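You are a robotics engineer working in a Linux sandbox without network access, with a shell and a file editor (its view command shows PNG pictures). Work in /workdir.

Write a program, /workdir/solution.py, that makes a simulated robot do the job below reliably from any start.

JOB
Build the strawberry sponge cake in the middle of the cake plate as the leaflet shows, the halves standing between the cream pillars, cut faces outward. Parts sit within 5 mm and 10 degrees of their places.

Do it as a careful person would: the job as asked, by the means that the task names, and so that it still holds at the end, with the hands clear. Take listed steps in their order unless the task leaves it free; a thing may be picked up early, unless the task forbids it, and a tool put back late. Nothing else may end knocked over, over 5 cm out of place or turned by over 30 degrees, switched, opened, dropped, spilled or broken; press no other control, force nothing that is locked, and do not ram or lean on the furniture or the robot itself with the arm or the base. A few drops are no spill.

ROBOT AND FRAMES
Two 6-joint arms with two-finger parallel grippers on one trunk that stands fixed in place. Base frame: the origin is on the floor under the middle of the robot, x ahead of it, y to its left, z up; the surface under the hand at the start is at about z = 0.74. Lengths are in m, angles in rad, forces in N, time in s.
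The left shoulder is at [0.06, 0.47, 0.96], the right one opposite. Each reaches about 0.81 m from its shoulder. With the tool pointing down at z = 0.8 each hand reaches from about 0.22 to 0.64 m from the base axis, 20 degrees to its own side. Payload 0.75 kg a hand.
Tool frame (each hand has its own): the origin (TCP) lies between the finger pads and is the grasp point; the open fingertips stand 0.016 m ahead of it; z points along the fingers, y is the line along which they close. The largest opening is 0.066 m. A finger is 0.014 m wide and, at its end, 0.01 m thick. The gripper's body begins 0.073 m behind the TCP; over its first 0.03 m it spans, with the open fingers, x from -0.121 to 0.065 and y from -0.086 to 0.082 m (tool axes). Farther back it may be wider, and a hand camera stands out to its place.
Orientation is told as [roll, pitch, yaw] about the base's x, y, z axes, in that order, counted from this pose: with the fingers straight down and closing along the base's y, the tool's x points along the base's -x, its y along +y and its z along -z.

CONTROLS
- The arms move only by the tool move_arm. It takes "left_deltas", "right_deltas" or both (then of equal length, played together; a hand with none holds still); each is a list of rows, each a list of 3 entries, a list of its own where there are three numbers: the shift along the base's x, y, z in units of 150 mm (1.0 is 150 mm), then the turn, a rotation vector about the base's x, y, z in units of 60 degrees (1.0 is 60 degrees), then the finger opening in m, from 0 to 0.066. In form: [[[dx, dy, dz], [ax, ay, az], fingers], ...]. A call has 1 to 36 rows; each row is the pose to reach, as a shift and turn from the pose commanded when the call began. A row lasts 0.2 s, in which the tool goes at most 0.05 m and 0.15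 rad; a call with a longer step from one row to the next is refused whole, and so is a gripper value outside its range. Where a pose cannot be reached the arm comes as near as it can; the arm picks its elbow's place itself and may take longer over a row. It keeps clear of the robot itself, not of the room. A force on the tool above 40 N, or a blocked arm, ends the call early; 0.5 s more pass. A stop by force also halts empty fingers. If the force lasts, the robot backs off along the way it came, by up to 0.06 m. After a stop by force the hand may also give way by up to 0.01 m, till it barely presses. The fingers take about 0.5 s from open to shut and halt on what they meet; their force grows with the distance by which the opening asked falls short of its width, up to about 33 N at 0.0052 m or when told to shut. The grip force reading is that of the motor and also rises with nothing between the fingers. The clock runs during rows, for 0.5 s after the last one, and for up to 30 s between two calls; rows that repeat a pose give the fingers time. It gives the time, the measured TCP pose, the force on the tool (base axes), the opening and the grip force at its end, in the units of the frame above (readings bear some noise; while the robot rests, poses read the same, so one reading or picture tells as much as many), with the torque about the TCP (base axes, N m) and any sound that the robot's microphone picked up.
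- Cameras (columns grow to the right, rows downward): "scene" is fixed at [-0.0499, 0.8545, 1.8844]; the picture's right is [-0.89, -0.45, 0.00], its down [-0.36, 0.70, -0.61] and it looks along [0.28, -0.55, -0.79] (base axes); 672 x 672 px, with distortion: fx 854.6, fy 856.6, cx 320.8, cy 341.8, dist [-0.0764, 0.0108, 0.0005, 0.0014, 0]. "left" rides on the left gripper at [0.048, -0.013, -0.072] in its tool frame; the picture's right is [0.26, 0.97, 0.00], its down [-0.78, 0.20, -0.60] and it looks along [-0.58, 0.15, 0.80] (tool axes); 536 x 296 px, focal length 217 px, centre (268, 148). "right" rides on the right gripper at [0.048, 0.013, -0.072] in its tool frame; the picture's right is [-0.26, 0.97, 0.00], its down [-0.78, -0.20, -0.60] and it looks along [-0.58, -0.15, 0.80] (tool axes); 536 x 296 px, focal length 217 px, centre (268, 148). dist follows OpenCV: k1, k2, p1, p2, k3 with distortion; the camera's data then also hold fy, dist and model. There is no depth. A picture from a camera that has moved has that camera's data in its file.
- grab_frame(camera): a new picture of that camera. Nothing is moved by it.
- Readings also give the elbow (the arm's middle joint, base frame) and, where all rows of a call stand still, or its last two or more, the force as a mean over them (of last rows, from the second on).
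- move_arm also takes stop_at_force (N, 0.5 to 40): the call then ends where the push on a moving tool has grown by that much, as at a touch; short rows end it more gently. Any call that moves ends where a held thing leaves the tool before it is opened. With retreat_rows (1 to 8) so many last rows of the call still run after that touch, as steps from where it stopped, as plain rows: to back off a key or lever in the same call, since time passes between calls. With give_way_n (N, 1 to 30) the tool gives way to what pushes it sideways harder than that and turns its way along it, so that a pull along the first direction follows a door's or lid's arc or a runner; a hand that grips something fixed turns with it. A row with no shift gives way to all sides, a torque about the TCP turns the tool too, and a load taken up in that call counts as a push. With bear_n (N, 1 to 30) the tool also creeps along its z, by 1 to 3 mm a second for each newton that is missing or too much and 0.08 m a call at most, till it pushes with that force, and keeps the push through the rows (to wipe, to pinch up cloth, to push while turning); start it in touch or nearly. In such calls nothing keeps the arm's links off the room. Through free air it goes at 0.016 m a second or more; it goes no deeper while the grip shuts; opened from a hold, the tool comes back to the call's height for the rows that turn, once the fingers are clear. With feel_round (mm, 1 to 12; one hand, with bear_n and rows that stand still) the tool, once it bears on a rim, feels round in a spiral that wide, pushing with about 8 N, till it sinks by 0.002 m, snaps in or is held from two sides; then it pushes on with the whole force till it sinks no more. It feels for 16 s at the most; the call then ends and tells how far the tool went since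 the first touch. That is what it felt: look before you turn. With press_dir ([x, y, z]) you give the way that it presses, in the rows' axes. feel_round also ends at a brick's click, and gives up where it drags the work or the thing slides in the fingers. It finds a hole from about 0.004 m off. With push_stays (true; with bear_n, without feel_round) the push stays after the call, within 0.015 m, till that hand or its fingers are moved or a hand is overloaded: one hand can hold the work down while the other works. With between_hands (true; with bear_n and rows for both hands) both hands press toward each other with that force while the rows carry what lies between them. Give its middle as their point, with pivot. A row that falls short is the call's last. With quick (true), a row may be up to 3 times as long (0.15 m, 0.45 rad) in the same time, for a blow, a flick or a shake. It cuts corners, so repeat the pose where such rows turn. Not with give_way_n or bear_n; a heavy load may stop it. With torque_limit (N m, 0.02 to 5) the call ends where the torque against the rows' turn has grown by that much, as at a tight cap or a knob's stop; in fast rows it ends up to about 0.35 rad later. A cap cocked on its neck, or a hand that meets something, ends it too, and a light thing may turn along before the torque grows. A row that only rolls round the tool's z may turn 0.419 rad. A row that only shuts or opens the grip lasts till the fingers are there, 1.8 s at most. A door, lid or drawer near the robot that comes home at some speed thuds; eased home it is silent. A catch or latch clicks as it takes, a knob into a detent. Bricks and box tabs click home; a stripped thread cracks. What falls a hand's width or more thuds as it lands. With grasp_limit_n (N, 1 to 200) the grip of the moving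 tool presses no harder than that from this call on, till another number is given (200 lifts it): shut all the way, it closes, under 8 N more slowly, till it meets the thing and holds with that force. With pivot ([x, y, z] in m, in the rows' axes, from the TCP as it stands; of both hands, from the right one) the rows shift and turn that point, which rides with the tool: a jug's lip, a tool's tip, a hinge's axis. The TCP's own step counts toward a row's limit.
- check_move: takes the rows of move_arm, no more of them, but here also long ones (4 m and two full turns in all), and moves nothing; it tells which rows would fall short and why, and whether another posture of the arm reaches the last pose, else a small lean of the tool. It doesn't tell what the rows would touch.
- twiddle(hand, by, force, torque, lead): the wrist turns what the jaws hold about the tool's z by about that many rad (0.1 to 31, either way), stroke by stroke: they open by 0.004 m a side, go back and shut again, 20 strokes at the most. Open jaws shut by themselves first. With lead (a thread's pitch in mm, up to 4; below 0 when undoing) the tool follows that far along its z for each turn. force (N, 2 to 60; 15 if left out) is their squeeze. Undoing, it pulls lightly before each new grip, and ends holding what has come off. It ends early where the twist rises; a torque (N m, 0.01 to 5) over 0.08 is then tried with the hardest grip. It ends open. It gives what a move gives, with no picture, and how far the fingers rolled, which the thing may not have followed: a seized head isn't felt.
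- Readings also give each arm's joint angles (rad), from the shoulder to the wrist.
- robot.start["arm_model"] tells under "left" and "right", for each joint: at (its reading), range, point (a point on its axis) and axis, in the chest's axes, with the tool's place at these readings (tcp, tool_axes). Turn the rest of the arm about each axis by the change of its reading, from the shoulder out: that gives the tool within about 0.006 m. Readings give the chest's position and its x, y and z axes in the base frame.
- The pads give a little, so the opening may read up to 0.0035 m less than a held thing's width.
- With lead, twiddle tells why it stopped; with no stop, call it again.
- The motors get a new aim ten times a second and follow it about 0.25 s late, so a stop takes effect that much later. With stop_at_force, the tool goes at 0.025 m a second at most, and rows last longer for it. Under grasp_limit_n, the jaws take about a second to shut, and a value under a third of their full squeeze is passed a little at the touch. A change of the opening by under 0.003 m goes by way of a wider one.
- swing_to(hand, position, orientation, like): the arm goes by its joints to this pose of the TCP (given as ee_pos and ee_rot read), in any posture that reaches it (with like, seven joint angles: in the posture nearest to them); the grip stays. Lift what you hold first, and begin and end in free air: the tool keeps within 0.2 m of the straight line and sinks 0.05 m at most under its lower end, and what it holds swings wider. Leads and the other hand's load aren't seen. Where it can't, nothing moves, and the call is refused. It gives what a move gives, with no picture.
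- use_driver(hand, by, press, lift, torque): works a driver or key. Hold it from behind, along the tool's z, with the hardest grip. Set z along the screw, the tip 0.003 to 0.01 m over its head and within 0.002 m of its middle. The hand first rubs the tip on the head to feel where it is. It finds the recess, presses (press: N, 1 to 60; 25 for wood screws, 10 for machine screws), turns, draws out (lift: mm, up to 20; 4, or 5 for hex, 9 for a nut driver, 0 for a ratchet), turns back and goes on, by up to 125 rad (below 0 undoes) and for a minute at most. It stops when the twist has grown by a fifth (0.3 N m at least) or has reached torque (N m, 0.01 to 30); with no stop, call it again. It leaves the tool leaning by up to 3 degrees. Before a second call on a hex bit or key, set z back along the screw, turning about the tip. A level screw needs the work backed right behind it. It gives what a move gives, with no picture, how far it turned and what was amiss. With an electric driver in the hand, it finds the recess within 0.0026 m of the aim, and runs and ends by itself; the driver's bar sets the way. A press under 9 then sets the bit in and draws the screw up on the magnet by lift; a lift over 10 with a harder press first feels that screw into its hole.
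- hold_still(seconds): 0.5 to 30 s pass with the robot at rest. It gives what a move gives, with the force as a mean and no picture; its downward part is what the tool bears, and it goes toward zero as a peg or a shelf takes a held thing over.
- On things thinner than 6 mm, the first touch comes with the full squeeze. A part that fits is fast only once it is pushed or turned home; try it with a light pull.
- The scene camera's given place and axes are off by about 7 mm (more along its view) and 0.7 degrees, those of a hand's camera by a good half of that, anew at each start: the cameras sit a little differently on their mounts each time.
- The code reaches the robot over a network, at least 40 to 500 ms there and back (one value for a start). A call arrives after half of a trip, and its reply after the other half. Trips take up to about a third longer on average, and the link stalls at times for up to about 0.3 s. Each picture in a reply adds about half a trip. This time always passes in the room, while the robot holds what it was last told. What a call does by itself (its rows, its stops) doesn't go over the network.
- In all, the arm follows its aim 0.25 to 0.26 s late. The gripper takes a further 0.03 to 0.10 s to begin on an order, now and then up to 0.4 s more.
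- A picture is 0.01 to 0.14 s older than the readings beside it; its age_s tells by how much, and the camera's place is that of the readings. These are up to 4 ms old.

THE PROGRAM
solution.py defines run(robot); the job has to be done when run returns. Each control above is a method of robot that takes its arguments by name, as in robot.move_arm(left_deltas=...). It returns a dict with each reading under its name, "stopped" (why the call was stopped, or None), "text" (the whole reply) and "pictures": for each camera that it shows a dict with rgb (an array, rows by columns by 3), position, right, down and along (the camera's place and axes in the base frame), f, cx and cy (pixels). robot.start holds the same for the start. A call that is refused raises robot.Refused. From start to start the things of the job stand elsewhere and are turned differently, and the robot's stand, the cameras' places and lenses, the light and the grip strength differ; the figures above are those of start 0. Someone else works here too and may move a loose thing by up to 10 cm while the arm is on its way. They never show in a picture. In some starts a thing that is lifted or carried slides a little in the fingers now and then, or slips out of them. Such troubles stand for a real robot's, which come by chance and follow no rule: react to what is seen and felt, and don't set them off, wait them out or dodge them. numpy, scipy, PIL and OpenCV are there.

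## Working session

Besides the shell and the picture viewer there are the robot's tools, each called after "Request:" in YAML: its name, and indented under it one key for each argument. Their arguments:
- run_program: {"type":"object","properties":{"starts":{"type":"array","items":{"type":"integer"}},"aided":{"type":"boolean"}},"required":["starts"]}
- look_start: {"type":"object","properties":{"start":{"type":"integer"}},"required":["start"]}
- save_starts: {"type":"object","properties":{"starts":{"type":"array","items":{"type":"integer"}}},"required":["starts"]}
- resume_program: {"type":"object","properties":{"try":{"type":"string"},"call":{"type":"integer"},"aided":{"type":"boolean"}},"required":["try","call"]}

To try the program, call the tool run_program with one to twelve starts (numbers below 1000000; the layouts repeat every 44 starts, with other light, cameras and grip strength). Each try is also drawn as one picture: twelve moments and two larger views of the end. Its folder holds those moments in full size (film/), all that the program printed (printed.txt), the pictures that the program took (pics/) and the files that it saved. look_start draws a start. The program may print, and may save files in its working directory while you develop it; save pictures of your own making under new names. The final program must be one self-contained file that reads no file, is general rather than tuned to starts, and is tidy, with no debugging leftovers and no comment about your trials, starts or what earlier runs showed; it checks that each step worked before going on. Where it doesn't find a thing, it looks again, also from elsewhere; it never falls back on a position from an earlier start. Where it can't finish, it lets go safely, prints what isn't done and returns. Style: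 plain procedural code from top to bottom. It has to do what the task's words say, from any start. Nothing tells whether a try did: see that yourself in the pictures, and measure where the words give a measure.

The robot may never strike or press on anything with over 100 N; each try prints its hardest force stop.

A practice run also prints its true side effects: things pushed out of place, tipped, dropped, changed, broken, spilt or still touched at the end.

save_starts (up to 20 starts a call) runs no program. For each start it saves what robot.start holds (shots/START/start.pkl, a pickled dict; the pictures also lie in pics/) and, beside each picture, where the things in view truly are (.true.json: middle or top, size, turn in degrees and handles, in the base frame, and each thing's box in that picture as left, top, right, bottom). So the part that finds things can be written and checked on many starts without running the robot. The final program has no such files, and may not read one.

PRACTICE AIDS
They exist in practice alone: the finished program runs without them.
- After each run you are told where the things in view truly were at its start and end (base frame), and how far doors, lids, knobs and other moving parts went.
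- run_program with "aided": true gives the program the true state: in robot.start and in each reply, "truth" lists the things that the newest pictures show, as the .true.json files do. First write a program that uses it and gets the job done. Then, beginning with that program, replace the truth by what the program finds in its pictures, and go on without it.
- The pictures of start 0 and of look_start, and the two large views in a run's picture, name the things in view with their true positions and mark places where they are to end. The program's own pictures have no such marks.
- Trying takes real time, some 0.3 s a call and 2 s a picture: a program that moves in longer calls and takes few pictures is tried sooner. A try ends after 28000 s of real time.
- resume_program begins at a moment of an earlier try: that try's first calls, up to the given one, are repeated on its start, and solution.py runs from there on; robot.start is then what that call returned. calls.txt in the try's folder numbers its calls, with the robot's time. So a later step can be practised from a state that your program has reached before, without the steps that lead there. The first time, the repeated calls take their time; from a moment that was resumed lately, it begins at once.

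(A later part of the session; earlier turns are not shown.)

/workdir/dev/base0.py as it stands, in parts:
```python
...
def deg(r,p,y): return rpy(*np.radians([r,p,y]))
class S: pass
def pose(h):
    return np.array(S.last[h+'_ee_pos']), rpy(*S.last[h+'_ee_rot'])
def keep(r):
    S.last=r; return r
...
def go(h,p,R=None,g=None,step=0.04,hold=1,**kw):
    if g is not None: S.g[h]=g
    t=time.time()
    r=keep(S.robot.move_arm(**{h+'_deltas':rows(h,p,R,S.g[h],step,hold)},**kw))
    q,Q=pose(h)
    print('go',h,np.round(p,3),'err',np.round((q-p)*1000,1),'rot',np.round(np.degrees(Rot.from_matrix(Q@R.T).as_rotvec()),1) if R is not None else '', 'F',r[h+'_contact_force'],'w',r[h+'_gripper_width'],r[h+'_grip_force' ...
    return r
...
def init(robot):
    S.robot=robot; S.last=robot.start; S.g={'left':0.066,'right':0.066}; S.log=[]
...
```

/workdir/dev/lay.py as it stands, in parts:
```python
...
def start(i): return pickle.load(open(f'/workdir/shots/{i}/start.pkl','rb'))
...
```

```bash
cd /workdir; cat > dev/kin.py <<'E'
import numpy as np
from scipy.spatial.transform import Rotation as Rot
R0=np.diag([-1.,1,-1])
def rpy(r,p,y): return Rot.from_euler('xyz',[r,p,y]).as_matrix()@R0
J=[0,1,3,4,5,6]
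def fk(m,q):
    R=np.eye(3); t=np.zeros(3); ax=[]; pt=[]
    for j,a in zip(J,q):
        A=np.array(m['axis'][j]); A/=np.linalg.norm(A); P=np.array(m['point'][j])+[0,0,0.96]
        ax.append(R@A); pt.append(R@P+t)
        Q=Rot.from_rotvec(A*(a-m['at'][j])).as_matrix()
        t=t+R@(P-Q@P); R=R@Q
    T=Rot.from_matrix(np.array(m['tool_axes']).T).as_matrix()
    return R@(np.array(m['tcp'])+[0,0,0.96])+t,R@T,np.array(ax),np.array(pt)
E
cat > dev/c3.py <<'E'
import sys,pickle; sys.path.insert(0,'dev')
from kin import *
np.set_printoptions(precision=2,suppress=True,linewidth=170)
for run in ('006_start5','006_start49','006_start93'):
    D=pickle.load(open(f'dev/cal_{run}.pkl','rb')); st=pickle.load(open(f'runs/{run}/log.pkl','rb'))[0]
    for h in ('right','left'):
        rows=[];Y=[];W=[];Q=[];G=[]
        for c,s,p,x,sd,med in D:
            if c!=h or sd[:3].max()>0.0015 or med>0.45: continue
            q=np.array(s[h+'_joint angles'])[J]; t,R,ax,pt=fk(st['arm_model'][h],q)
            Jc=np.vstack([np.cross(ax,p['position']-pt).T,ax.T])
            M=np.zeros((6,6)); M[:3,:3]=R; M[3:,3:]=R
            # gravity torque
            com=[(pt[1]+pt[2])/2,(pt[2]+pt[4])/2,pt[4]+0.1*R[:,2]-0.02*R[:,0]]; ms=[0.8,0.8,1.0]
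            tau=np.array([sum(np.cross(cm-pt[j],[0,0,-9.8*mm])@ax[j] for cm,mm,f in zip(com,ms,(1,2,5)) if j<=f) for j in range(6)])
            rows.append((Jc,M,tau)); Y.append(x); W.append(1/(sd+[3e-4]*3+0) if 0 else 1/(sd+np.array([3e-4]*3+[1e-3]*3))); Q.append(q)
        Y=np.array(Y);W=np.array(W)
        print(run,h,len(Y),'raw rms mm',Y[:,:3].std(0)*1e3,Y[:,:3].mean(0)*1e3,'deg',np.degrees(np.sqrt((Y[:,3:]**2).mean(0))))
        for name,f,pri in (('off',lambda r:np.hstack([r[0],r[1]]),[.05]*6+[.004]*3+[.007]*3),('flex',lambda r:np.hstack([r[0],r[1],r[0]*r[2]]),[.05]*6+[.004]*3+[.007]*3+[.1]*6)):
            A=np.array([f(r) for r in rows]); w=W.copy()
            for it in range(5):
                v=np.linalg.lstsq(np.vstack([(A*w[...,None]).reshape(-1,A.shape[2]),np.diag(1/np.array(pri))]),np.r_[(Y*w).ravel(),np.zeros(len(pri))],rcond=None)[0]
                E=Y-A@v; w=W/np.sqrt(1+((E*W)**2).mean(1,keepdims=True)/4)
            print('  ',name,'q',np.degrees(v[:6]),'mount',v[6:9]*1e3,np.degrees(v[9:12]),np.degrees(v[12:]),'\n      res',np.median(abs(E[:,:3]),0)*1480,np.degrees(np.median(abs(E[:,3:]),0))*1.48)
        if run=='006_start49' and h=='right':
            for r,e,q in zip(rows,E,Q): print(q,e[:3]*1e3,np.degrees(np.linalg.solve(r[0],e)),r[2][1:])
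E
python3 dev/c3.py
```

```text
006_start5 right 53 raw rms mm [2.14 2.15 1.44] [ 1.93  2.32 -3.91] deg [0.39 0.44 0.85]
   off q [ 0.11  0.06  0.33 -0.1  -0.74  1.03] mount [-3.53 -0.86  1.75] [-0.02  0.13  0.02] [] 
      res [1.   0.56 0.76] [0.1  0.22 0.11]
   flex q [ 0.1   0.19 -0.36 -0.09 -0.73  1.02] mount [-3.67 -0.82  1.56] [0.   0.09 0.02] [ 0.   -0.02  0.18  0.38 -0.29 -4.8 ] 
      res [0.97 0.36 0.62] [0.12 0.2  0.11]
006_start5 left 10 raw rms mm [0.88 1.66 0.58] [ 4.14  0.89 -7.22] deg [1.42 1.37 2.73]
   off q [ 0.54  0.4   0.56 -1.85 -0.82 -1.81] mount [-1.82  2.97  0.94] [0.25 0.46 0.02] [] 
      res [0.39 0.29 0.42] [0.05 0.16 0.03]
   flex q [ 0.55  1.47 -0.15 -1.93 -0.61 -1.81] mount [-2.1   2.94  1.54] [0.3  0.25 0.02] [-0.   -0.12  0.14  0.9   0.32  1.16] 
      res [0.42 0.14 0.29] [0.07 0.12 0.03]
006_start49 right 51 raw rms mm [2.06 1.25 1.12] [0.49 0.92 0.09] deg [0.57 0.57 1.71]
   off q [-0.01 -0.06  0.47  0.15 -0.8   1.68] mount [-1.13 -1.24 -2.3 ] [-0.23  0.5   0.04] [] 
      res [1.02 0.66 0.95] [0.1  0.19 0.18]
   flex q [-0.03  0.2  -0.64  0.17 -0.8   1.67] mount [-1.26 -1.15 -2.69] [-0.21  0.46  0.04] [ 0.   -0.03  0.29  0.4  -0.39 -7.52] 
      res [0.97 0.45 0.51] [0.11 0.21 0.18]
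[0.57 0.34 1.42 0.03 1.44 0.34] [-1.12 -0.21 -0.39] [ 0.09 -0.29  0.47 -0.16 -0.37  0.2 ] [7.52 4.18 0.04 0.13 0.  ]
[ 0.6   0.4   1.49 -0.04  1.22  1.04] [-2.65 -1.4   0.05] [ 0.05 -0.78  1.22 -0.03 -1.02 -0.07] [7.73 4.05 0.2  0.13 0.  ]
[ 0.6   0.46  1.2  -0.08  1.73 -0.29] [3.37 0.44 0.57] [-0.21  0.93 -1.47  0.11  1.11 -0.47] [ 8.08  4.04  0.03 -0.06 -0.  ]
[ 0.58 -0.14  2.32 -0.08  0.52  0.15] [-0.69  0.33 -0.66] [ 0.14  0.02  0.14 -0.04 -0.15  0.03] [ 4.33  3.97  0.05  0.59 -0.  ]
[ 0.57 -0.14  2.32 -0.06  0.49  0.11] [-0.55  0.17 -0.28] [ 0.06  0.01  0.05  0.2   0.01 -0.27] [ 4.36  4.    0.03  0.62 -0.  ]
[ 0.6  -0.16  2.36 -0.09  0.5   0.16] [-0.56  0.11 -0.81] [ 0.09  0.01  0.18  0.02 -0.26 -0.11] [4.16 3.95 0.05 0.6  0.  ]
[ 0.62 -0.15  2.33 -0.1   0.51  0.2 ] [-0.46  0.08 -0.87] [ 0.06  0.04  0.16  0.09 -0.26 -0.18] [4.28 3.96 0.06 0.59 0.  ]
[ 0.56 -0.15  2.35 -0.05  0.5   0.08] [-0.78  0.3  -0.49] [ 0.14 -0.02  0.13  0.03 -0.11 -0.03] [ 4.23  3.96  0.02  0.61 -0.  ]
[ 0.25  0.    2.16  0.43  0.97 -1.62] [ 0.82 -0.56 -2.67] [-0.25  0.35  0.17  0.52 -0.32 -1.09] [ 4.8   3.51 -0.43 -0.04  0.  ]
[0.57 0.51 1.13 0.02 1.72 0.12] [-2.41 -1.11 -1.02] [ 0.07 -0.81  1.42 -0.14 -1.04  0.12] [ 8.37  4.09  0.01 -0.02 -0.  ]
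[ 0.13  0.21  1.67  0.32  1.33 -1.76] [ 0.29  0.08 -2.2 ] [-0.04  0.18  0.18  0.16 -0.25 -0.33] [ 6.47  3.85 -0.46 -0.11  0.  ]
[ 0.59  0.39  1.59 -0.13  1.25 -0.92] [0.32 0.23 0.  ] [ 0.01  0.06 -0.1  -0.03  0.02  0.05] [ 7.44  3.8  -0.04  0.03  0.  ]
[ 0.61  0.18  1.89 -0.04  1.12 -0.53] [ 0.29 -0.18 -0.23] [-0.04 -0.01  0.04  0.   -0.15 -0.15] [ 6.14  3.73 -0.06  0.12 -0.  ]
[ 0.59  0.18  1.89 -0.02  1.12 -0.55] [ 0.39 -0.11 -0.2 ] [-0.04  0.04 -0.02  0.03 -0.07 -0.15] [ 6.14  3.74 -0.07  0.12  0.  ]
[ 0.61  0.14  1.93 -0.02  1.11 -0.53] [ 0.65 -0.14 -0.03] [-0.09  0.05 -0.08  0.08 -0.02 -0.23] [ 5.91  3.76 -0.07  0.14 -0.  ]
[ 0.63  0.15  1.9  -0.03  1.12 -0.51] [ 0.12 -0.2  -0.15] [-0.02 -0.06  0.09  0.01 -0.17 -0.17] [ 6.03  3.79 -0.06  0.14 -0.  ]
[ 0.58  0.15  1.92 -0.03  1.11 -0.55] [ 0.44 -0.21 -0.26] [-0.07  0.03  0.    0.05 -0.09 -0.23] [ 5.98  3.74 -0.07  0.13 -0.  ]
[ 0.87  0.67  1.06 -0.08  1.64 -0.33] [ 0.44 -2.2   1.2 ] [-0.23 -0.51  0.61  0.18 -0.35 -0.36] [ 9.06  4.02  0.01 -0.04  0.  ]
[ 0.28 -0.26  2.38  0.46  0.67 -0.94] [ 0.19  0.13 -0.36] [-0.05  0.13 -0.03  0.38  0.13 -0.67] [ 3.58  4.01 -0.32  0.37  0.  ]
[0.5  0.58 1.13 0.07 1.65 0.4 ] [-2.68  0.11 -0.63] [ 0.23 -0.71  1.21 -0.32 -0.87  0.3 ] [ 8.65  4.05  0.01 -0.03 -0.  ]
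[ 0.76  0.07  1.98 -0.29  0.86  0.85] [-0.72  0.28 -0.35] [ 0.22 -0.09  0.19 -0.43 -0.21  0.34] [ 5.79  4.04  0.29  0.33 -0.  ]
[ 0.85  0.16  1.62 -0.15  1.34  1.45] [1.35 1.33 2.98] [-0.04  0.28 -0.97  0.11  0.82 -0.12] [ 6.38  4.08  0.33  0.04 -0.  ]
[ 0.89  0.14  1.66 -0.16  1.32  1.47] [1.22 0.91 3.24] [-0.1   0.15 -0.83  0.16  0.71 -0.24] [ 6.23  4.05  0.33  0.03 -0.  ]
[ 0.89  0.14  1.63 -0.15  1.34  1.47] [1.72 1.45 2.99] [-0.09  0.36 -1.06  0.12  0.85 -0.16] [6.29 4.09 0.33 0.04 0.  ]
[ 1.08  0.22  1.75 -0.6   1.2   1.78] [-1.95 -0.43 -0.14] [ 0.38 -0.51  0.87 -0.78 -0.76  0.96] [ 6.5   3.82  0.63 -0.12  0.  ]
[ 0.32 -0.3   2.29  0.3   0.78 -0.65] [-0.18 -0.2  -0.1 ] [-0.07 -0.05  0.07  0.28  0.02 -0.52] [ 3.63  4.29 -0.26  0.47  0.  ]
[0.58 0.4  1.47 0.05 1.58 0.2 ] [ 0.85  0.5  -0.13] [ 0.03  0.26 -0.36 -0.11  0.25  0.02] [ 7.53  3.81 -0.01 -0.12 -0.  ]
[ 0.49 -0.05  1.95  0.03  1.24 -0.97] [ 0.65 -0.46 -0.37] [-0.13 -0.02  0.06  0.06 -0.25 -0.26] [ 4.97  4.   -0.18  0.11  0.  ]
[ 0.54  0.41  1.52 -0.06  1.25 -0.83] [-0.68 -0.21 -0.33] [ 0.04 -0.16  0.32 -0.09 -0.31  0.13] [ 7.71  3.93 -0.09  0.09 -0.  ]
[ 0.53  0.46  1.46 -0.06  1.28 -0.83] [-0.74  0.06  0.05] [ 0.07 -0.12  0.19 -0.1  -0.11  0.22] [ 7.96  3.96 -0.09  0.08 -0.  ]
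[ 0.55  0.42  1.54 -0.06  1.25 -0.82] [-0.8   0.24  0.35] [ 0.1  -0.13  0.15 -0.13 -0.06  0.27] [ 7.71  3.88 -0.08  0.07  0.  ]
[ 0.55  0.42  1.49 -0.06  1.27 -0.81] [-0.6   0.01 -0.24] [ 0.06 -0.13  0.24 -0.08 -0.23  0.11] [ 7.81  3.98 -0.08  0.1  -0.  ]
[ 0.52  0.42  1.52 -0.05  1.25 -0.84] [-0.68 -0.    0.11] [ 0.06 -0.14  0.2  -0.11 -0.13  0.17] [ 7.75  3.92 -0.09  0.08  0.  ]
[ 0.58  0.37  1.66 -0.19  1.18 -1.24] [ 0.33  0.76 -0.2 ] [ 0.09  0.15 -0.18 -0.11  0.07  0.16] [ 7.23  3.67 -0.01 -0.01  0.  ]
[0.52 0.59 1.25 0.07 1.54 0.44] [-1.41  0.52 -0.23] [ 0.18 -0.21  0.37 -0.2  -0.19  0.27] [ 8.56  3.9   0.02 -0.06 -0.01]
[0.85 0.62 1.03 0.06 1.51 1.32] [1.97 1.25 1.65] [-0.11  0.68 -1.46  0.17  1.17  0.21] [ 8.93  4.13  0.13  0.03 -0.  ]
[0.85 0.3  1.49 0.01 1.32 0.22] [ 0.59 -0.64  0.9 ] [-0.14 -0.08 -0.06  0.1   0.09 -0.13] [7.38 4.23 0.03 0.22 0.  ]
[ 0.58  0.26  1.49 -0.22  1.48 -1.31] [ 0.35  0.62 -0.04] [ 0.04  0.13 -0.19 -0.01  0.02  0.23] [ 6.89  4.01  0.02 -0.04  0.01]
[ 0.58  0.26  1.5  -0.26  1.45 -1.3 ] [-0.23  0.18 -0.21] [ 0.04 -0.05  0.1  -0.05 -0.19  0.24] [ 6.91  4.03  0.06 -0.02 -0.  ]
[ 0.61  0.21  1.57 -0.26  1.44 -1.26] [ 0.11  0.37 -0.06] [ 0.05  0.01  0.   -0.08 -0.17  0.21] [ 6.62  4.    0.06 -0.02  0.  ]
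[ 0.61  0.23  1.53 -0.26  1.44 -1.26] [-0.06  0.12 -0.25] [ 0.03 -0.03  0.1  -0.07 -0.2   0.17] [ 6.76  4.04  0.06 -0.   -0.  ]
[ 0.58  0.23  1.55 -0.26  1.43 -1.28] [-0.16  0.29 -0.21] [ 0.06 -0.05  0.11 -0.08 -0.24  0.22] [ 6.73  4.01  0.06 -0.02  0.  ]
[ 0.48  0.23  1.71 -0.04  1.22 -1.19] [-0.09 -0.18 -0.97] [-0.02 -0.08  0.28  0.02 -0.45 -0.12] [ 6.63  3.9  -0.14  0.06  0.  ]
[0.78 0.73 1.   0.   1.66 0.15] [-0.02 -0.53  0.1 ] [-0.05 -0.13  0.2  -0.01 -0.1   0.07] [ 9.28  4.01  0.03 -0.05 -0.01]
[-0.02 -0.04  2.03  0.48  1.13 -1.55] [ 0.57 -0.12 -1.28] [-0.06  0.28 -0.05  0.12  0.07 -0.31] [ 4.88  3.88 -0.53 -0.01  0.  ]
[ 0.65  0.26  1.57 -0.27  1.41 -1.26] [0.16 0.41 0.17] [ 0.06  0.   -0.03 -0.12 -0.15  0.21] [ 6.83  3.96  0.07 -0.03  0.  ]
[0.72 0.86 0.8  0.22 1.68 0.97] [1.28 0.42 0.63] [-0.11  0.67 -1.26  0.27  1.08  0.25] [ 9.76  4.01 -0.06 -0.09 -0.01]
[0.71 0.87 0.78 0.24 1.67 0.97] [ 1.81 -0.34  0.89] [-0.25  0.67 -1.26  0.47  1.14  0.19] [ 9.81  4.05 -0.07 -0.06 -0.  ]
[0.73 0.81 0.93 0.24 1.58 0.96] [ 3.68 -2.35  0.35] [-0.59  0.69 -1.09  0.65  1.22 -0.27] [ 9.58  4.   -0.07 -0.06 -0.  ]
[0.73 0.83 0.82 0.24 1.63 0.98] [ 4.1  -3.61  1.29] [-0.75  0.52 -0.92  0.87  1.18 -0.34] [ 9.71  4.08 -0.07 -0.02  0.  ]
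[0.7  0.83 0.9  0.24 1.6  0.94] [1.66 0.35 0.56] [-0.15  0.73 -1.31  0.31  1.23  0.29] [ 9.62  3.99 -0.08 -0.07 -0.  ]
006_start49 left 12 raw rms mm [9.14 3.89 2.03] [-4.01 -4.4  -6.75] deg [1.39 1.89 3.23]
   off q [ 0.55  0.84 -0.3  -1.77 -0.29 -2.28] mount [-1.01 -4.04  1.28] [0.13 0.12 0.08] [] 
      res [0.58 0.28 1.15] [0.09 0.11 0.03]
   flex q [ 0.51  0.24 -3.66 -1.62  0.   -2.37] mount [-2.27 -4.1   0.95] [-0.02  0.14  0.09] [ 0.    0.04  0.88  0.21 -1.59  1.08] 
      res [0.37 0.13 1.2 ] [0.09 0.18 0.04]
006_start93 right 52 raw rms mm [2.85 1.   1.53] [ 0.32  2.3  -1.78] deg [0.57 0.73 1.39]
   off q [ 0.01  0.07  0.32  0.14 -0.71  1.43] mount [-1.68  0.7  -0.43] [-0.11  0.68  0.01] [] 
      res [1.3  0.52 1.32] [0.11 0.2  0.16]
   flex q [-0.    0.38 -0.55  0.14 -0.72  1.42] mount [-1.82  0.8  -0.89] [-0.09  0.63  0.01] [ 0.   -0.04  0.23  0.37 -0.42 -6.93] 
      res [1.17 0.49 0.83] [0.14 0.24 0.15]
006_start93 left 20 raw rms mm [4.99 5.4  2.26] [-1.72 -4.13 -3.76] deg [1.35 1.65 2.77]
   off q [ 0.43  0.37  0.15 -1.51 -0.34 -2.38] mount [-3.56 -3.21 -0.62] [-0.13  0.01  0.08] [] 
      res [1.08 0.61 1.96] [0.27 0.15 0.15]
   flex q [ 0.42  1.03  0.95 -1.45 -0.33 -2.41] mount [-2.83 -3.2  -1.2 ] [-0.2   0.05  0.08] [-0.   -0.05 -0.23 -0.41 -0.01  1.73] 
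      res [1.27 0.8  1.67] [0.26 0.16 0.18]
```

```bash
cd /workdir; cat > dev/e1.py <<'E'
def run(robot):
    init(robot)
    out=[]
    h='left'
    cmd=[pose(h)[0].copy(),deg(0,0,0)]
    def mv(tag,p,R,n,hold=0,**kw):
        d=np.array(p)-cmd[0]; w=Rot.from_matrix(R@cmd[1].T).as_rotvec()
        rr=[[list(d*k/n/0.15),list(w*k/n/(np.pi/3)),0.04] for k in range(1,n+1)]
        keep(robot.move_arm(left_deltas=rr+[rr[-1]]*hold,**kw)); cmd[:]=np.array(p),R; rec(tag)
    def rec(tag):
        q,Q=pose(h); out.append((tag,S.last['clock'],cmd[0].copy(),(q-cmd[0])*1e3,np.degrees(Rot.from_matrix(Q@cmd[1].T).as_rotvec()),S.last[h+'_contact_force'],S.last[h+'_joint angles']))
    go('right',[0.2,-0.55,1.05],deg(0,0,0))
    for P,R in ((np.array([0.48,0.0,0.85]),deg(0,-30,-48)),(np.array([0.36,0.35,0.82]),deg(0,0,0))):
        mv('big',P+[0,0,0.05],R,10)
        for i in range(3): keep(robot.hold_still(seconds=0.5)); rec('hold')
        for i in range(4): mv('zero',cmd[0],R,1)
        mv('down',P,R,10)
        for i in range(2): keep(robot.hold_still(seconds=1)); rec('hold')
        for i in range(2): mv('zero5',cmd[0],R,5)
        for ax in range(3):
            for s in (1,1,1,1,-1,-1,-1,-1): mv('xyz'[ax]+'%+d'%s,cmd[0]+np.eye(3)[ax]*0.001*s,R,1)
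        for i in range(3):
            mv('up',P+[0,0,0.03],R,3); mv('dn3',P,R,3)
            mv('up',P+[0,0,0.03],R,3); mv('dn12',P,R,12)
    pickle.dump(out,open('out.pkl','wb'))
E
cat dev/base0.py dev/e1.py > solution.py; cat > dev/p1.py <<'E'
import pickle,sys,numpy as np
np.set_printoptions(precision=1,suppress=True,linewidth=170)
for t,c,p,e,r,F,q in pickle.load(open(sys.argv[1],'rb')): print(t,c,e,r,np.round(F).astype(int))
E
```

```text
(no output)
```

Request:
run_program:
  starts: [5]

```text
start 5: the program ran to its end; ended at 125 s after 99 calls; force stops 0; side effects: none; picture: runs/007_start5/film.png
truly, at the start (base frame, m): cake plate middle [0.367, 0.014, 0.745], turned 1.0 degrees; pillared sponge middle [0.485, 0.315, 0.806], turned -90.0 degrees; nested sponge middle [0.465, -0.261, 0.797], turned -90.0 degrees; strawberry half middle [0.352, 0.441, 0.76], turned -46.0 degrees; strawberry half middle [0.467, 0.206, 0.76], turned -133.0 degrees; strawberry half middle [0.557, 0.2, 0.76], turned -165.0 degrees; strawberry half middle [0.289, 0.508, 0.756], turned 114.0 degrees; strawberry half middle [0.279, 0.205, 0.76], turned -34.0 degrees; strawberry half middle [0.345, 0.242, 0.76], turned -166.0 degrees; hulled strawberry middle [0.265, -0.355, 0.76], turned -90.0 degrees; hulled strawberry middle [0.265, -0.289, 0.76], turned -43.0 degrees; hulled strawberry middle [0.266, -0.223, 0.76], turned 4.0 degrees; hulled strawberry middle [0.331, -0.356, 0.76], turned 51.0 degrees; hulled strawberry middle [0.331, -0.29, 0.76], turned 98.0 degrees; hulled strawberry middle [0.332, -0.224, 0.76], turned 145.0 degrees; flower pick middle [0.384, 0.216, 0.787], turned -90.0 degrees
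truly, at the end (base frame, m): cake plate middle [0.367, 0.014, 0.745], turned 1.0 degrees; pillared sponge middle [0.485, 0.315, 0.806], turned -90.0 degrees; nested sponge middle [0.465, -0.261, 0.797], turned -90.0 degrees; strawberry half middle [0.352, 0.441, 0.76], turned -46.0 degrees; strawberry half middle [0.467, 0.206, 0.76], turned -133.0 degrees; strawberry half middle [0.557, 0.2, 0.76], turned -165.0 degrees; strawberry half middle [0.289, 0.508, 0.756], turned 114.0 degrees; strawberry half middle [0.279, 0.205, 0.76], turned -34.0 degrees; strawberry half middle [0.345, 0.242, 0.76], turned -166.0 degrees; hulled strawberry middle [0.265, -0.355, 0.76], turned -90.0 degrees; hulled strawberry middle [0.265, -0.289, 0.76], turned -43.0 degrees; hulled strawberry middle [0.266, -0.223, 0.76], turned 4.0 degrees; hulled strawberry middle [0.331, -0.356, 0.76], turned 51.0 degrees; hulled strawberry middle [0.331, -0.29, 0.76], turned 98.0 degrees; hulled strawberry middle [0.332, -0.224, 0.76], turned 145.0 degrees; flower pick middle [0.384, 0.216, 0.787], turned -90.0 degrees
go right [ 0.2  -0.55  1.05] err [-1.9  0.5  7.8] rot [ 1.4 -0.1 -0.2] F [-2.8, 2.7, -6.5] w 0.0662 0.1 None [] t 3.7 3.85
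```

```bash
cd /workdir; python3 dev/p1.py $(ls -d runs/*/ | tail -1)out.pkl | tr -s ' '
```

```text
big 6.3 [-1.8 4.4 -6.1] [1.3 0.9 0.2] [-10 12 1]
hold 7.5 [-1.8 3.2 -6.1] [ 1. 0.9 -0.1] [-9 11 0]
hold 8.7 [-1.7 3. -6. ] [ 1. 0.9 -0.1] [-9 9 1]
hold 9.8 [-1.6 2.9 -5.9] [ 1. 0.9 -0.1] [-8 10 1]
zero 10.7 [-1.5 2.8 -5.8] [ 1. 0.9 -0.1] [-9 8 0]
zero 11.6 [-1.5 2.7 -5.8] [ 1. 0.9 -0.1] [-7 9 0]
zero 12.4 [-1.5 2.7 -5.4] [ 1. 0.9 -0.1] [-8 8 0]
zero 13.3 [-1.5 2.6 -5.4] [ 1. 0.9 -0.1] [-7 7 0]
down 16.0 [-0.5 1.3 1.5] [ 0.5 0.4 -0.3] [ 2 -2 3]
hold 17.6 [-0.8 1.7 0.6] [ 0.5 0.4 -0.2] [ 2 -3 4]
hold 19.3 [-1.2 1.9 -0.4] [ 0.5 0.4 -0.2] [ 2 -1 3]
zero5 20.9 [-1.3 2.1 -0.9] [ 0.5 0.4 -0.2] [ 0 -1 2]
zero5 22.6 [-1.3 2.4 -1. ] [ 0.6 0.5 -0.2] [ 1 -2 3]
x+1 23.5 [-2.4 2.5 -1.2] [ 0.6 0.5 -0.3] [-5 5 2]
x+1 24.4 [-3.6 2.6 -1.5] [ 0.7 0.6 -0.4] [-8 10 2]
x+1 25.2 [-4.3 3. -2.7] [ 0.8 0.7 -0.4] [-11 12 1]
x+1 26.1 [-4.2 2.1 -3.9] [ 1. 0.8 -0.4] [-12 12 1]
x-1 26.9 [-2.6 2.3 -4. ] [ 0.9 0.8 -0.4] [-5 6 2]
x-1 27.8 [-1. 1.8 -4. ] [ 0.8 0.7 -0.4] [ 4 -5 2]
x-1 28.7 [-0.6 2.4 -5.2] [ 0.8 0.7 -0.4] [ 6 -5 1]
x-1 29.6 [ 0. 2.8 -6. ] [ 0.9 0.8 -0.2] [ 6 -6 1]
y+1 30.4 [-0.5 2.4 -7.1] [ 1. 0.9 -0.2] [ 8 -8 1]
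y+1 31.3 [-0.6 1.5 -7.3] [ 1. 0.9 -0.2] [ 6 -7 0]
y+1 32.2 [-1.4 1.1 -9. ] [ 1.1 1. -0.2] [ 8 -9 -1]
y+1 33.0 [ -2.7 1.7 -12. ] [ 1.3 1.2 -0.2] [ 9 -11 -2]
y-1 33.9 [ -2.8 2.7 -12. ] [ 1.3 1.2 -0.2] [ 9 -10 -2]
y-1 34.8 [ -2.8 3.8 -12. ] [ 1.3 1.2 -0.2] [ 8 -7 -2]
y-1 35.6 [ -3. 4.7 -11.9] [ 1.3 1.3 -0.2] [-3 4 -2]
y-1 36.5 [-2.1 3.7 -8.6] [ 1. 1.1 -0.2] [-8 10 0]
z+1 37.4 [-2.3 3.6 -9.5] [ 1.1 1.1 -0.2] [-3 6 -1]
z+1 38.2 [ -2.6 3.6 -10.1] [ 1.3 1.3 -0.2] [-7 7 -1]
z+1 39.1 [ -2.4 3.4 -10.6] [ 1.2 1.2 -0.3] [-4 5 -2]
z+1 40.0 [ -2.4 3.4 -11.5] [ 1.2 1.2 -0.3] [-4 6 -2]
z-1 40.9 [ -2.3 3.3 -10.3] [ 1.2 1.2 -0.3] [-4 5 0]
z-1 41.7 [-2.3 3.2 -9.2] [ 1.2 1.2 -0.3] [-4 4 0]
z-1 42.6 [-2.2 3.1 -8.1] [ 1.2 1.2 -0.3] [ 1 -1 0]
z-1 43.5 [-2.1 3. -6.9] [ 1.1 1.1 -0.3] [ 1 -1 1]
up 44.7 [ -3.3 4.6 -24.4] [ 2.2 1.9 -0.3] [ 1 -1 -7]
dn3 46.0 [-0.4 1.3 1.6] [ 0.3 0.4 -0.2] [ 3 -1 5]
up 47.3 [ -3.9 5. -24.8] [ 2.2 2. -0.3] [ 0 -2 -8]
dn12 50.3 [0.1 0.6 2.3] [ 0.4 0.5 -0.2] [ 1 -2 4]
up 51.6 [ -3.7 3.9 -23.2] [ 2.2 2.1 -0.1] [ 1 -1 -8]
dn3 52.9 [ 0.7 -1.2 1.8] [ 0.4 0.5 -0.2] [ 2 -3 4]
up 54.1 [ -4.3 4.4 -24.2] [ 2.1 2. -0.2] [ 1 -1 -8]
dn12 57.2 [-0.6 0.1 2.1] [ 0.5 0.4 -0.4] [ 1 -1 4]
up 58.5 [ -4.3 4.7 -24.5] [ 2.2 1.9 -0.3] [ 1 -2 -7]
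dn3 59.8 [-0.7 0.3 1.2] [ 0.5 0.4 -0.4] [ 2 -2 4]
up 61.1 [ -3.7 4. -25.2] [ 2.2 1.9 -0.3] [ 1 -1 -6]
dn12 64.2 [-0.5 0.4 2.4] [ 0.4 0.3 -0.4] [ 1 -2 4]
big 66.9 [ 0.2 -2. 1. ] [ 0.2 0.8 -0.5] [10 -4 -4]
hold 68.0 [-0.4 -1.9 1. ] [ 0.2 0.9 -0.5] [ 8 -4 -3]
hold 69.2 [-0.6 -1.8 1. ] [ 0.2 0.9 -0.5] [ 9 -4 -3]
hold 70.3 [-0.8 -1.7 1. ] [ 0.2 0.9 -0.5] [ 8 -4 -4]
zero 71.2 [-0.9 -1.7 1. ] [ 0.2 0.9 -0.5] [ 8 -3 -4]
zero 72.1 [-1.2 -1.4 1.2] [ 0.2 0.9 -0.5] [ 7 -4 -5]
zero 73.0 [-1.3 -1.4 1.2] [ 0.2 0.9 -0.5] [ 6 -2 -4]
zero 73.8 [-1.4 -1.3 1.3] [ 0.2 1. -0.5] [ 6 -3 -4]
down 76.5 [ 0.9 -0.8 7.3] [-0.1 -0. 0.1] [2 0 5]
hold 78.2 [ 0.6 -0.6 7. ] [-0.1 0.1 0.1] [ 2 -1 5]
hold 79.8 [ 0.2 -0.6 6.5] [-0. 0.1 0.1] [ 2 -1 3]
zero5 81.5 [ 0. -0.5 6.3] [-0. 0.1 0.1] [ 2 -1 4]
zero5 83.2 [-0.3 -0.4 6. ] [-0. 0.1 0.1] [ 2 -1 4]
x+1 84.1 [-1.7 -0.3 5.2] [0.1 0.3 0.1] [-2 1 3]
x+1 84.9 [-2.7 -0.1 4.8] [0.1 0.4 0.1] [-4 0 3]
x+1 85.9 [-3.2 -0.3 4.2] [0.1 0.5 0.1] [-8 2 2]
x+1 86.8 [-3.9 -0.3 3.7] [0.1 0.5 0.1] [-9 4 1]
x-1 87.6 [-2.8 -0.4 3.7] [0.1 0.5 0.1] [-5 1 0]
x-1 88.5 [-1.7 -0.4 3.7] [0.1 0.5 0.1] [ 1 -1 -1]
x-1 89.3 [-0.7 -0.3 3.7] [0.1 0.5 0.1] [ 3 -1 0]
x-1 90.2 [ 0. -0.1 3.3] [0.2 0.5 0.1] [ 5 -2 -1]
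y+1 91.1 [-0.4 -0.3 3. ] [0.2 0.6 0.1] [ 7 -3 -1]
y+1 92.0 [-1.2 -0.7 2.4] [0.2 0.6 0.1] [ 7 -3 -2]
y+1 92.8 [-1.7 -1. 1.8] [ 0.2 0.7 -0. ] [ 7 -3 0]
y+1 93.7 [-1.8 -1.2 1.7] [ 0.2 0.7 -0. ] [ 6 -3 -2]
y-1 94.6 [-1.9 -0.2 1.6] [ 0.2 0.7 -0. ] [ 6 -2 -2]
y-1 95.5 [-2.1 0.9 1.7] [ 0.2 0.7 -0. ] [ 1 -2 -3]
y-1 96.3 [-2.1 1.9 1.7] [ 0.2 0.7 -0. ] [ 0 0 -3]
y-1 97.2 [-2.3 2.4 1.8] [0.2 0.7 0.1] [ 0 1 -1]
z+1 98.1 [-2.9 1.7 0.9] [0.3 0.9 0.1] [ 3 0 -4]
z+1 99.0 [-3.9 2.1 -0.2] [0.4 1.1 0.1] [ 0 1 -4]
z+1 99.8 [-3.9 2. -1.1] [0.4 1.1 0.1] [-1 0 -5]
z+1 100.7 [-4.3 2.2 -1.9] [0.5 1.3 0.1] [ 0 0 -6]
z-1 101.6 [-4.2 2.1 -0.8] [0.5 1.2 0.1] [ 1 0 -4]
z-1 102.5 [-4. 1.9 0.7] [0.4 1.2 0.1] [ 3 0 -2]
z-1 103.3 [-2.6 1.5 1.7] [0.3 0.8 0.1] [ 2 -1 0]
z-1 104.2 [-2. 1.2 2.6] [0.2 0.6 0.1] [2 0 0]
up 105.5 [-5.5 2.4 -2.8] [0.6 1.5 0.1] [ 0 1 -8]
dn3 106.7 [-0.1 0.2 7. ] [0. 0. 0.1] [2 0 5]
up 108.0 [-5.7 2.4 -4.1] [0.6 1.5 0.1] [ 0 1 -8]
dn12 111.1 [ 0.8 -0.4 5.9] [0. 0. 0.1] [2 0 4]
up 112.3 [-5.8 2.3 -3.9] [0.6 1.5 0.1] [ 0 1 -8]
dn3 113.6 [-1.4 -0.8 6.1] [0. 0. 0.1] [ 2 -1 5]
up 114.9 [-7. 1.6 -3.6] [0.6 1.5 0.1] [-1 1 -8]
dn12 118.0 [ 1. -1.6 5.1] [0. 0. 0.1] [1 0 4]
up 119.2 [-6.6 1.9 -3.2] [0.6 1.5 0.1] [ 0 0 -8]
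dn3 120.5 [-1. -0.6 6.8] [0. 0. 0.1] [3 0 4]
up 121.8 [-6. 1.6 -4.4] [0.6 1.5 0.1] [ 0 0 -8]
dn12 124.8 [ 0.7 -0.8 5.7] [0. 0. 0.1] [ 2 -1 5]
```

```bash
cd /workdir; cat > dev/arm0.py <<'E'
SHOULDER={'left':np.array([.06,.47,.96]),'right':np.array([.06,-.47,.96])}
UP,FORE,HAND,KINK=np.hypot(.3,.06),.3,.1997,np.arctan2(.06,.3)
def rz(a): c,s=np.cos(a),np.sin(a); return np.array([[c,-s,0],[s,c,0],[0,0,1.]])
def ry(a): c,s=np.cos(a),np.sin(a); return np.array([[c,0,s],[0,1.,0],[-s,0,c]])
def fk(h,q):
    A=rz(q[0]); e=A@ry(q[1]+KINK)[:,2]*UP; B=A@ry(q[1]+q[2]); w=SHOULDER[h]+e+B[:,2]*FORE
    R=B@rz(q[3])@ry(q[4])@rz(q[5])
    return w+HAND*R[:,2],R
def ik(h,p,R,near=None):
    w=p-HAND*R[:,2]-SHOULDER[h]; d=np.linalg.norm(w)
    bend=np.arccos(np.clip((d*d-UP*UP-FORE*FORE)/(2*UP*FORE),-1,1))
    q0=np.arctan2(w[1],w[0]); q1=np.arctan2(np.hypot(w[0],w[1]),w[2])-np.arctan2(FORE*np.sin(bend),UP+FORE*np.cos(bend))-KINK; q2=bend+KINK
    M=(rz(q0)@ry(q1+q2)).T@R
    return np.array([q0,q1,q2,np.arctan2(M[1,2],M[0,2]),np.arccos(M[2,2]),np.arctan2(M[2,1],-M[2,0])])
E
cat > dev/e1.py <<'E'
def run(robot):
    init(robot)
    out=[]; rng=np.random.default_rng(2)
    cmd={h:[pose(h)[0].copy(),deg(0,0,0)] for h in SHOULDER}
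    def mv(tag,T,n,hold=0):
        a={}
        for h in SHOULDER:
            p,R=T[h]; d=np.array(p)-cmd[h][0]; w=Rot.from_matrix(R@cmd[h][1].T).as_rotvec()
            n=max(n,int(max(np.linalg.norm(d)/0.045,np.linalg.norm(w)/0.14))+1)
        for h in SHOULDER:
            p,R=T[h]; d=np.array(p)-cmd[h][0]; w=Rot.from_matrix(R@cmd[h][1].T).as_rotvec()
            rr=[[list(d*k/n/0.15),list(w*k/n/(np.pi/3)),0.04] for k in range(1,n+1)]
            a[h+'_deltas']=rr+[rr[-1]]*hold; cmd[h]=[np.array(p),R]
        keep(robot.move_arm(**a)); out.append((tag,dict(cmd),{k:v for k,v in S.last.items() if k not in('pictures',)}))
    for i in range(12):
        while True:
            r=rng.uniform(0.28,0.66); az=rng.uniform(-0.3,0.1); t=rng.uniform(0,45)
            p=SHOULDER['left']+[r*np.cos(az),r*np.sin(az),rng.uniform(-0.06,-0.03)]; R=deg(0,-t,np.degrees(az)+rng.uniform(-60,60))
            q=ik('left',p,R)
            if 0.6<q[2]<2.4 and 0.4<q[4]<2 and p[0]<0.66: break
        Q={'left':q,'right':q*[-1,1,1,-1,1,-1]}
        mv('big',{h:fk(h,Q[h]) for h in Q},3)
        s=rng.choice([-1,1],6)*np.array([0.03,0.035,0.06,0.07,0.07,0.07])
        for tag,k,n in (('pre',-1,3),('slow',0,6),('slow',1,6),('slow',0,6),('fast',-1,1),('fast',0.5,2)):
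            mv(tag,{h:fk(h,Q[h]+k*s) for h in Q},n)
    pickle.dump((out,{k:v for k,v in robot.start.items() if k!='pictures'}),open('out.pkl','wb'))
E
cat dev/base0.py dev/arm0.py dev/e1.py > solution.py
```

```text
(no output)
```

Request:
run_program:
  starts: [15,25]
  aided: true

```text
start 15: the program ran to its end; ended at 129 s after 84 calls; force stops 0; side effects: none; picture: runs/008_start15/film.png
truly, at the start (base frame, m): cake plate middle [0.626, 0.067, 0.745], turned 13.0 degrees; pillared sponge middle [0.671, 0.364, 0.806], turned -91.0 degrees; nested sponge middle [0.675, -0.254, 0.797], turned -91.0 degrees; strawberry half middle [0.46, 0.516, 0.756], turned -95.0 degrees; strawberry half middle [0.461, 0.437, 0.76], turned -36.0 degrees; strawberry half middle [0.491, 0.247, 0.76], turned -144.0 degrees; strawberry half middle [0.644, 0.492, 0.76], turned 93.0 degrees; strawberry half middle [0.527, 0.41, 0.76], turned 134.0 degrees; strawberry half middle [0.54, 0.343, 0.76], turned 88.0 degrees; hulled strawberry middle [0.473, -0.344, 0.76], turned -91.0 degrees; hulled strawberry middle [0.475, -0.278, 0.76], turned -44.0 degrees; hulled strawberry middle [0.476, -0.212, 0.76], turned 3.0 degrees; hulled strawberry middle [0.539, -0.346, 0.76], turned 50.0 degrees; hulled strawberry middle [0.558, -0.281, 0.76], turned -165.0 degrees; hulled strawberry middle [0.558, -0.209, 0.76], turned -103.0 degrees; flower pick middle [0.569, 0.265, 0.787], turned -91.0 degrees
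truly, at the end (base frame, m): cake plate middle [0.626, 0.067, 0.745], turned 13.0 degrees; pillared sponge middle [0.671, 0.364, 0.806], turned -91.0 degrees; nested sponge middle [0.675, -0.254, 0.797], turned -91.0 degrees; strawberry half middle [0.46, 0.516, 0.756], turned -95.0 degrees; strawberry half middle [0.461, 0.437, 0.76], turned -36.0 degrees; strawberry half middle [0.491, 0.247, 0.76], turned -144.0 degrees; strawberry half middle [0.644, 0.492, 0.76], turned 93.0 degrees; strawberry half middle [0.527, 0.41, 0.76], turned 134.0 degrees; strawberry half middle [0.54, 0.343, 0.76], turned 88.0 degrees; hulled strawberry middle [0.473, -0.344, 0.76], turned -91.0 degrees; hulled strawberry middle [0.475, -0.278, 0.76], turned -44.0 degrees; hulled strawberry middle [0.476, -0.212, 0.76], turned 3.0 degrees; hulled strawberry middle [0.539, -0.346, 0.76], turned 50.0 degrees; hulled strawberry middle [0.558, -0.281, 0.76], turned -165.0 degrees; hulled strawberry middle [0.558, -0.209, 0.76], turned -103.0 degrees; flower pick middle [0.569, 0.265, 0.787], turned -91.0 degrees

start 25: the program ran to its end; ended at 129 s after 84 calls; force stops 0; side effects: none; picture: runs/008_start25/film.png
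truly, at the start (base frame, m): cake plate middle [0.613, 0.052, 0.745], turned -95.0 degrees; pillared sponge middle [0.685, 0.365, 0.806], turned -90.0 degrees; nested sponge middle [0.685, -0.245, 0.797], turned -90.0 degrees; strawberry half middle [0.435, 0.543, 0.756], turned -17.0 degrees; strawberry half middle [0.416, 0.287, 0.756], turned -107.0 degrees; strawberry half middle [0.419, 0.38, 0.756], turned 129.0 degrees; strawberry half middle [0.48, 0.252, 0.76], turned 5.0 degrees; strawberry half middle [0.527, 0.254, 0.76], turned 70.0 degrees; strawberry half middle [0.626, 0.542, 0.756], turned -20.0 degrees; hulled strawberry middle [0.485, -0.34, 0.76], turned -90.0 degrees; hulled strawberry middle [0.485, -0.274, 0.76], turned -43.0 degrees; hulled strawberry middle [0.485, -0.208, 0.76], turned 4.0 degrees; hulled strawberry middle [0.551, -0.34, 0.76], turned 51.0 degrees; hulled strawberry middle [0.551, -0.274, 0.76], turned 98.0 degrees; hulled strawberry middle [0.551, -0.208, 0.76], turned 145.0 degrees; flower pick middle [0.584, 0.266, 0.787], turned -90.0 degrees
truly, at the end (base frame, m): cake plate middle [0.613, 0.052, 0.745], turned -95.0 degrees; pillared sponge middle [0.685, 0.365, 0.806], turned -90.0 degrees; nested sponge middle [0.685, -0.245, 0.797], turned -90.0 degrees; strawberry half middle [0.435, 0.543, 0.756], turned -17.0 degrees; strawberry half middle [0.416, 0.287, 0.756], turned -107.0 degrees; strawberry half middle [0.419, 0.38, 0.756], turned 129.0 degrees; strawberry half middle [0.48, 0.252, 0.76], turned 5.0 degrees; strawberry half middle [0.527, 0.254, 0.76], turned 70.0 degrees; strawberry half middle [0.626, 0.542, 0.756], turned -20.0 degrees; hulled strawberry middle [0.485, -0.34, 0.76], turned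 -90.0 degrees; hulled strawberry middle [0.485, -0.274, 0.76], turned -43.0 degrees; hulled strawberry middle [0.485, -0.208, 0.76], turned 4.0 degrees; hulled strawberry middle [0.551, -0.34, 0.76], turned 51.0 degrees; hulled strawberry middle [0.551, -0.274, 0.76], turned 98.0 degrees; hulled strawberry middle [0.551, -0.208, 0.76], turned 145.0 degrees; flower pick middle [0.584, 0.266, 0.787], turned -90.0 degrees
```

```bash
cd /workdir; cat > dev/p2.py <<'E'
import pickle,sys,numpy as np
exec(open('dev/base0.py').read()); exec(open('dev/arm0.py').read())
np.set_printoptions(precision=1,suppress=True,linewidth=170)
for run in ('008_start15','008_start25'):
  out,st=pickle.load(open(f'runs/{run}/out.pkl','rb'))
  for h in SHOULDER:
    E=[];Q=[];D=[]
    for tag,cmd,r in out:
        qc=ik(h,*cmd[h]); qm=ik(h,np.array(r[h+'_ee_pos']),rpy(*r[h+'_ee_rot'])); E.append((qc-qm)*1e3); Q.append(qm)
        D.append(abs(qm)-abs(np.array(r[h+'_joint angles'])[[0,1,3,4,5,6]]))
    E=np.array(E).reshape(12,7,6);Q=np.array(Q).reshape(12,7,6); D=np.array(D)*1e3
    print(run,h,'ik-read',np.median(D,0),D.std(0),st[h+'_ee_rot'])
    s=np.sign(Q[:,3]-Q[:,1])
    d=(E[:,3]-E[:,4])/2*s; b=(E[:,3]+E[:,4])/2
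    print(' half band',d.mean(0),d.std(0),' bias',b.mean(0),b.std(0))
    print(' rel', *[((E[:,k]-b)*s).mean(0) for k in (1,2,5,6)])
    if run=='008_start15' and h=='left':
        for i in np.argsort(Q[:,3,1]): print('  ',np.round(Q[i,3]*57.3),d[i],b[i])
E
python3 dev/p2.py
```

```text
008_start15 left ik-read [ 0.1 -1.7  2.2  0.6 -1.6  1.4] [0.8 1.1 1.  1.7 1.3 1.8] [0.009, 0.014, -0.001]
 half band [ 2.3 13.3  8.3  4.   3.4  1.2] [0.9 1.1 2.9 2.4 2.6 3.5]  bias [  1.7 -13.    8.5   4.  -18.6  -5.9] [ 1.6  6.9  4.4  9.2  3.9 11. ]
 rel [ -1.8 -13.5  -4.3  -8.3  -4.3   2. ] [ 3.8 13.1  9.3  1.3  4.1  1.2] [ -1.1 -13.7  -7.9  -5.   -4.2  -3.2] [ 1.3 15.1  9.7  4.2  6.9  4.1]
   [ -9. -12. 138.   4.  33.   3.] [ 2.1 11.8  6.5  1.5  7.5  3.3] [  6.1   1.8   7.1   0.3 -25.7   2. ]
   [-15.   4. 119.  -2.  47.  -9.] [ 3.6 12.2 11.   5.2  1.8 -3.5] [  2.3  -8.5   8.7   1.9 -21.4   1.2]
   [-15.  15.  97.  -1.  62. -11.] [ 0.5 13.4  8.2  6.3  4.4  6.4] [  1.1 -10.7   8.8  -1.4 -20.4  -0. ]
   [-22.  17. 102.  27.  54. -81.] [ 2.4 12.6  9.5  5.9  5.7 -0. ] [  1.4 -12.3   9.9   9.6 -18.  -14.3]
   [-11.  18. 104.  44.  55. -90.] [ 2.3 14.  12.9  6.8  1.2  6.7] [  2.1 -11.2   8.5  14.  -16.5 -18.4]
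   [-12.  20. 105.  50.  30. -78.] [ 3.6 12.1  7.1  5.1 -0.3 -2.7] [  0.9 -13.1   5.8  23.3  -9.3 -28.6]
   [ -1.  22. 102. -23.  22.  43.] [ 1.4 14.5  7.1  1.3  5.7  1.1] [ -0.   -7.9   1.8 -16.6 -21.1  16.4]
   [-14.  22.  86.  14.  41. -41.] [ 1.1 14.2  8.1  7.8  4.1 -4.2] [  2.4 -14.    4.8   6.1 -15.6  -6.7]
   [-16.  26.  80.  25.  54. -55.] [ 1.7 14.3 10.7  4.   0.4 -1. ] [  2.6 -17.    7.2   7.4 -16.3 -10.8]
   [-1. 31. 81.  4. 75.  9.] [ 2.3 15.5  5.2  1.   5.3  3.3] [  1.  -16.8  10.5   1.1 -20.3  -4.1]
   [-8. 32. 75. -1. 44. -8.] [ 3.4 12.6 11.4  1.1  5.3  2. ] [ -0.7 -18.1   7.4   2.8 -17.9  -7.5]
   [-15.  46.  47.  -3.  87. -23.] [ 2.6 12.3  2.   1.9 -0.8  3.4] [  1.  -28.4  21.2  -0.3 -21.1   0.1]
008_start15 right ik-read [ 0.1 -1.6  2.3  0.9 -1.4  1.3] [0.8 1.1 1.1 1.7 1.2 1.8] [-0.012, 0.007, 0.006]
 half band [ 2.8 13.3  4.2  3.4  3.8  1.5] [0.7 2.9 2.4 2.1 3.1 2.6]  bias [  2.9  -4.1   0.8 -11.  -17.1  16.8] [ 1.7  6.   3.8 11.   6.7 11.9]
 rel [ -2.3 -14.2  -5.   -5.1  -2.4  -2.5] [ 3.5 14.1  7.3  1.2  3.1  3.3] [ -0.6 -14.   -3.2  -6.1  -5.7  -3.4] [ 2.6 14.8  9.   2.4  3.9  3.6]
008_start25 left ik-read [ 0.3 -1.7  2.1  0.9 -1.2  1.3] [0.6 1.  1.1 1.7 1.1 1.9] [0.012, 0.011, -0.003]
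 half band [ 3.4 12.2  6.1  6.3  4.7  0.9] [1.2 2.7 3.9 3.2 3.6 5.2]  bias [  2.7 -11.9   8.1   4.4 -18.6  -5.8] [ 1.2  7.5  4.9  9.9  3.9 11.5]
 rel [ -1.5 -15.2  -4.9  -7.3  -5.5   0. ] [ 2.5 11.4 10.2  2.1  2.4  5.9] [  0.  -13.5  -8.1  -9.   -6.4  -0.9] [ 2.5 14.7  5.4  4.3  5.   1.6]
008_start25 right ik-read [-0.  -1.6  2.1  0.6 -1.3  0.9] [0.7 1.2 1.2 1.5 1.3 1.8] [-0.016, 0.007, 0.003]
 half band [ 1.4 12.4  6.4  2.9  3.7  3.5] [1.6 2.7 2.3 3.2 2.4 4.2]  bias [  2.6  -2.6   0.3  -8.7 -19.2  15. ] [ 2.7  7.3  4.  10.8  5.5 12.3]
 rel [ -2.1 -14.4  -6.9  -7.3  -7.3   3.2] [ 2.1 12.   9.3  2.3  3.9  1.5] [  0.7 -12.6  -5.9  -6.6  -6.3  -1.3] [ 2.5 12.  11.8  4.2  4.9  1.4]
```

```bash
cd /workdir; sed -i 's/qc=ik(h,\*cmd\[h\]);/qc=ik(h,cmd[h][0],cmd[h][1]@R0.T@rpy(*st[h+"_ee_rot"]));/' dev/p2.py; python3 dev/p2.py | grep -v "rel\|ik-read"
```

```text
 half band [ 2.3 13.3  8.8  4.7  3.2  0.5] [1.1 1.2 2.6 2.2 2.8 3.9]  bias [-0.3 -5.8 -7.   6.2  1.6 -7.3] [ 3.4  5.   3.4 14.7  7.1 13.3]
   [ -9. -12. 138.   4.  33.   3.] [ 2.9 11.5  7.   3.6  7.7  0.4] [ -1.9   8.   -2.8  21.6  -7.8 -22. ]
   [-15.   4. 119.  -2.  47.  -9.] [ 4.  11.8 10.8  6.6  1.7 -5.1] [ -2.   -1.4  -3.4  13.9  -1.4 -10.6]
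   [-15.  15.  97.  -1.  62. -11.] [ 0.7 13.3  8.3  5.7  4.1  6. ] [-1.8 -1.9 -5.7  5.7  0.9 -5.3]
   [-22.  17. 102.  27.  54. -81.] [ 1.9 12.6  9.3  5.6  5.2  0.4] [ 5.  -6.4 -3.8 -9.  -1.3  4.4]
   [-11.  18. 104.  44.  55. -90.] [ 2.2 14.1 13.2  7.3  0.3  7.3] [ 5.2 -6.4 -5.1 -7.9 -2.6  3.2]
   [-12.  20. 105.  50.  30. -78.] [ 4.2 12.2  7.3  3.1 -0.8 -1. ] [  0.2  -9.4  -7.9 -16.6   9.3  11. ]
   [ -1.  22. 102. -23.  22.  43.] [ 1.  14.2  7.9  5.8  6.5 -4. ] [ -6.   -6.6  -6.6  38.8 -11.9 -39.4]
   [-14.  22.  86.  14.  41. -41.] [ 0.7 14.5  8.4  8.9  3.6 -5.3] [  1.7  -6.5 -12.6   1.1  10.7  -0.8]
   [-16.  26.  80.  25.  54. -55.] [ 2.2 14.3 11.3  4.  -0.4 -0.7] [  3.9  -8.2 -11.6  -4.1   7.7   1.1]
   [-1. 31. 81.  4. 75.  9.] [ 2.6 15.3  6.4  0.9  4.1  3.6] [ -3.5  -8.2  -3.6  12.   -1.8 -10.6]
   [-8. 32. 75. -1. 44. -8.] [ 3.1 12.1 12.4  2.2  5.9  0.8] [ -3.7 -10.8 -10.4  15.7   7.8 -18.5]
   [-15.  46.  47.  -3.  87. -23.] [ 2.3 13.2  3.5  2.5  0.   3.5] [ -0.2 -11.2 -10.9   3.   10.   -0.6]
 half band [ 2.8 13.4  4.1  3.2  3.5  1.5] [0.9 2.9 2.6 2.8 3.3 3. ]  bias [  7.1   1.1  -9.3 -21.3  -3.   21. ] [ 4.   5.6  6.4 12.2 11.9 12.5]
 half band [ 3.4 12.1  6.7  7.   4.6  0. ] [1.4 2.7 3.7 3.4 3.4 5.7]  bias [ -0.9  -5.2  -5.7  11.8  -0.  -10.2] [ 3.7  6.   4.  13.9  7.4 13.2]
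 half band [ 1.5 12.5  6.2  2.6  3.3  3.6] [1.6 2.6 2.5 4.3 2.5 5.6]  bias [  8.4   3.4 -11.1 -23.7  -2.9  26.8] [ 5.7  7.   7.3 15.5 13.  17.7]
```

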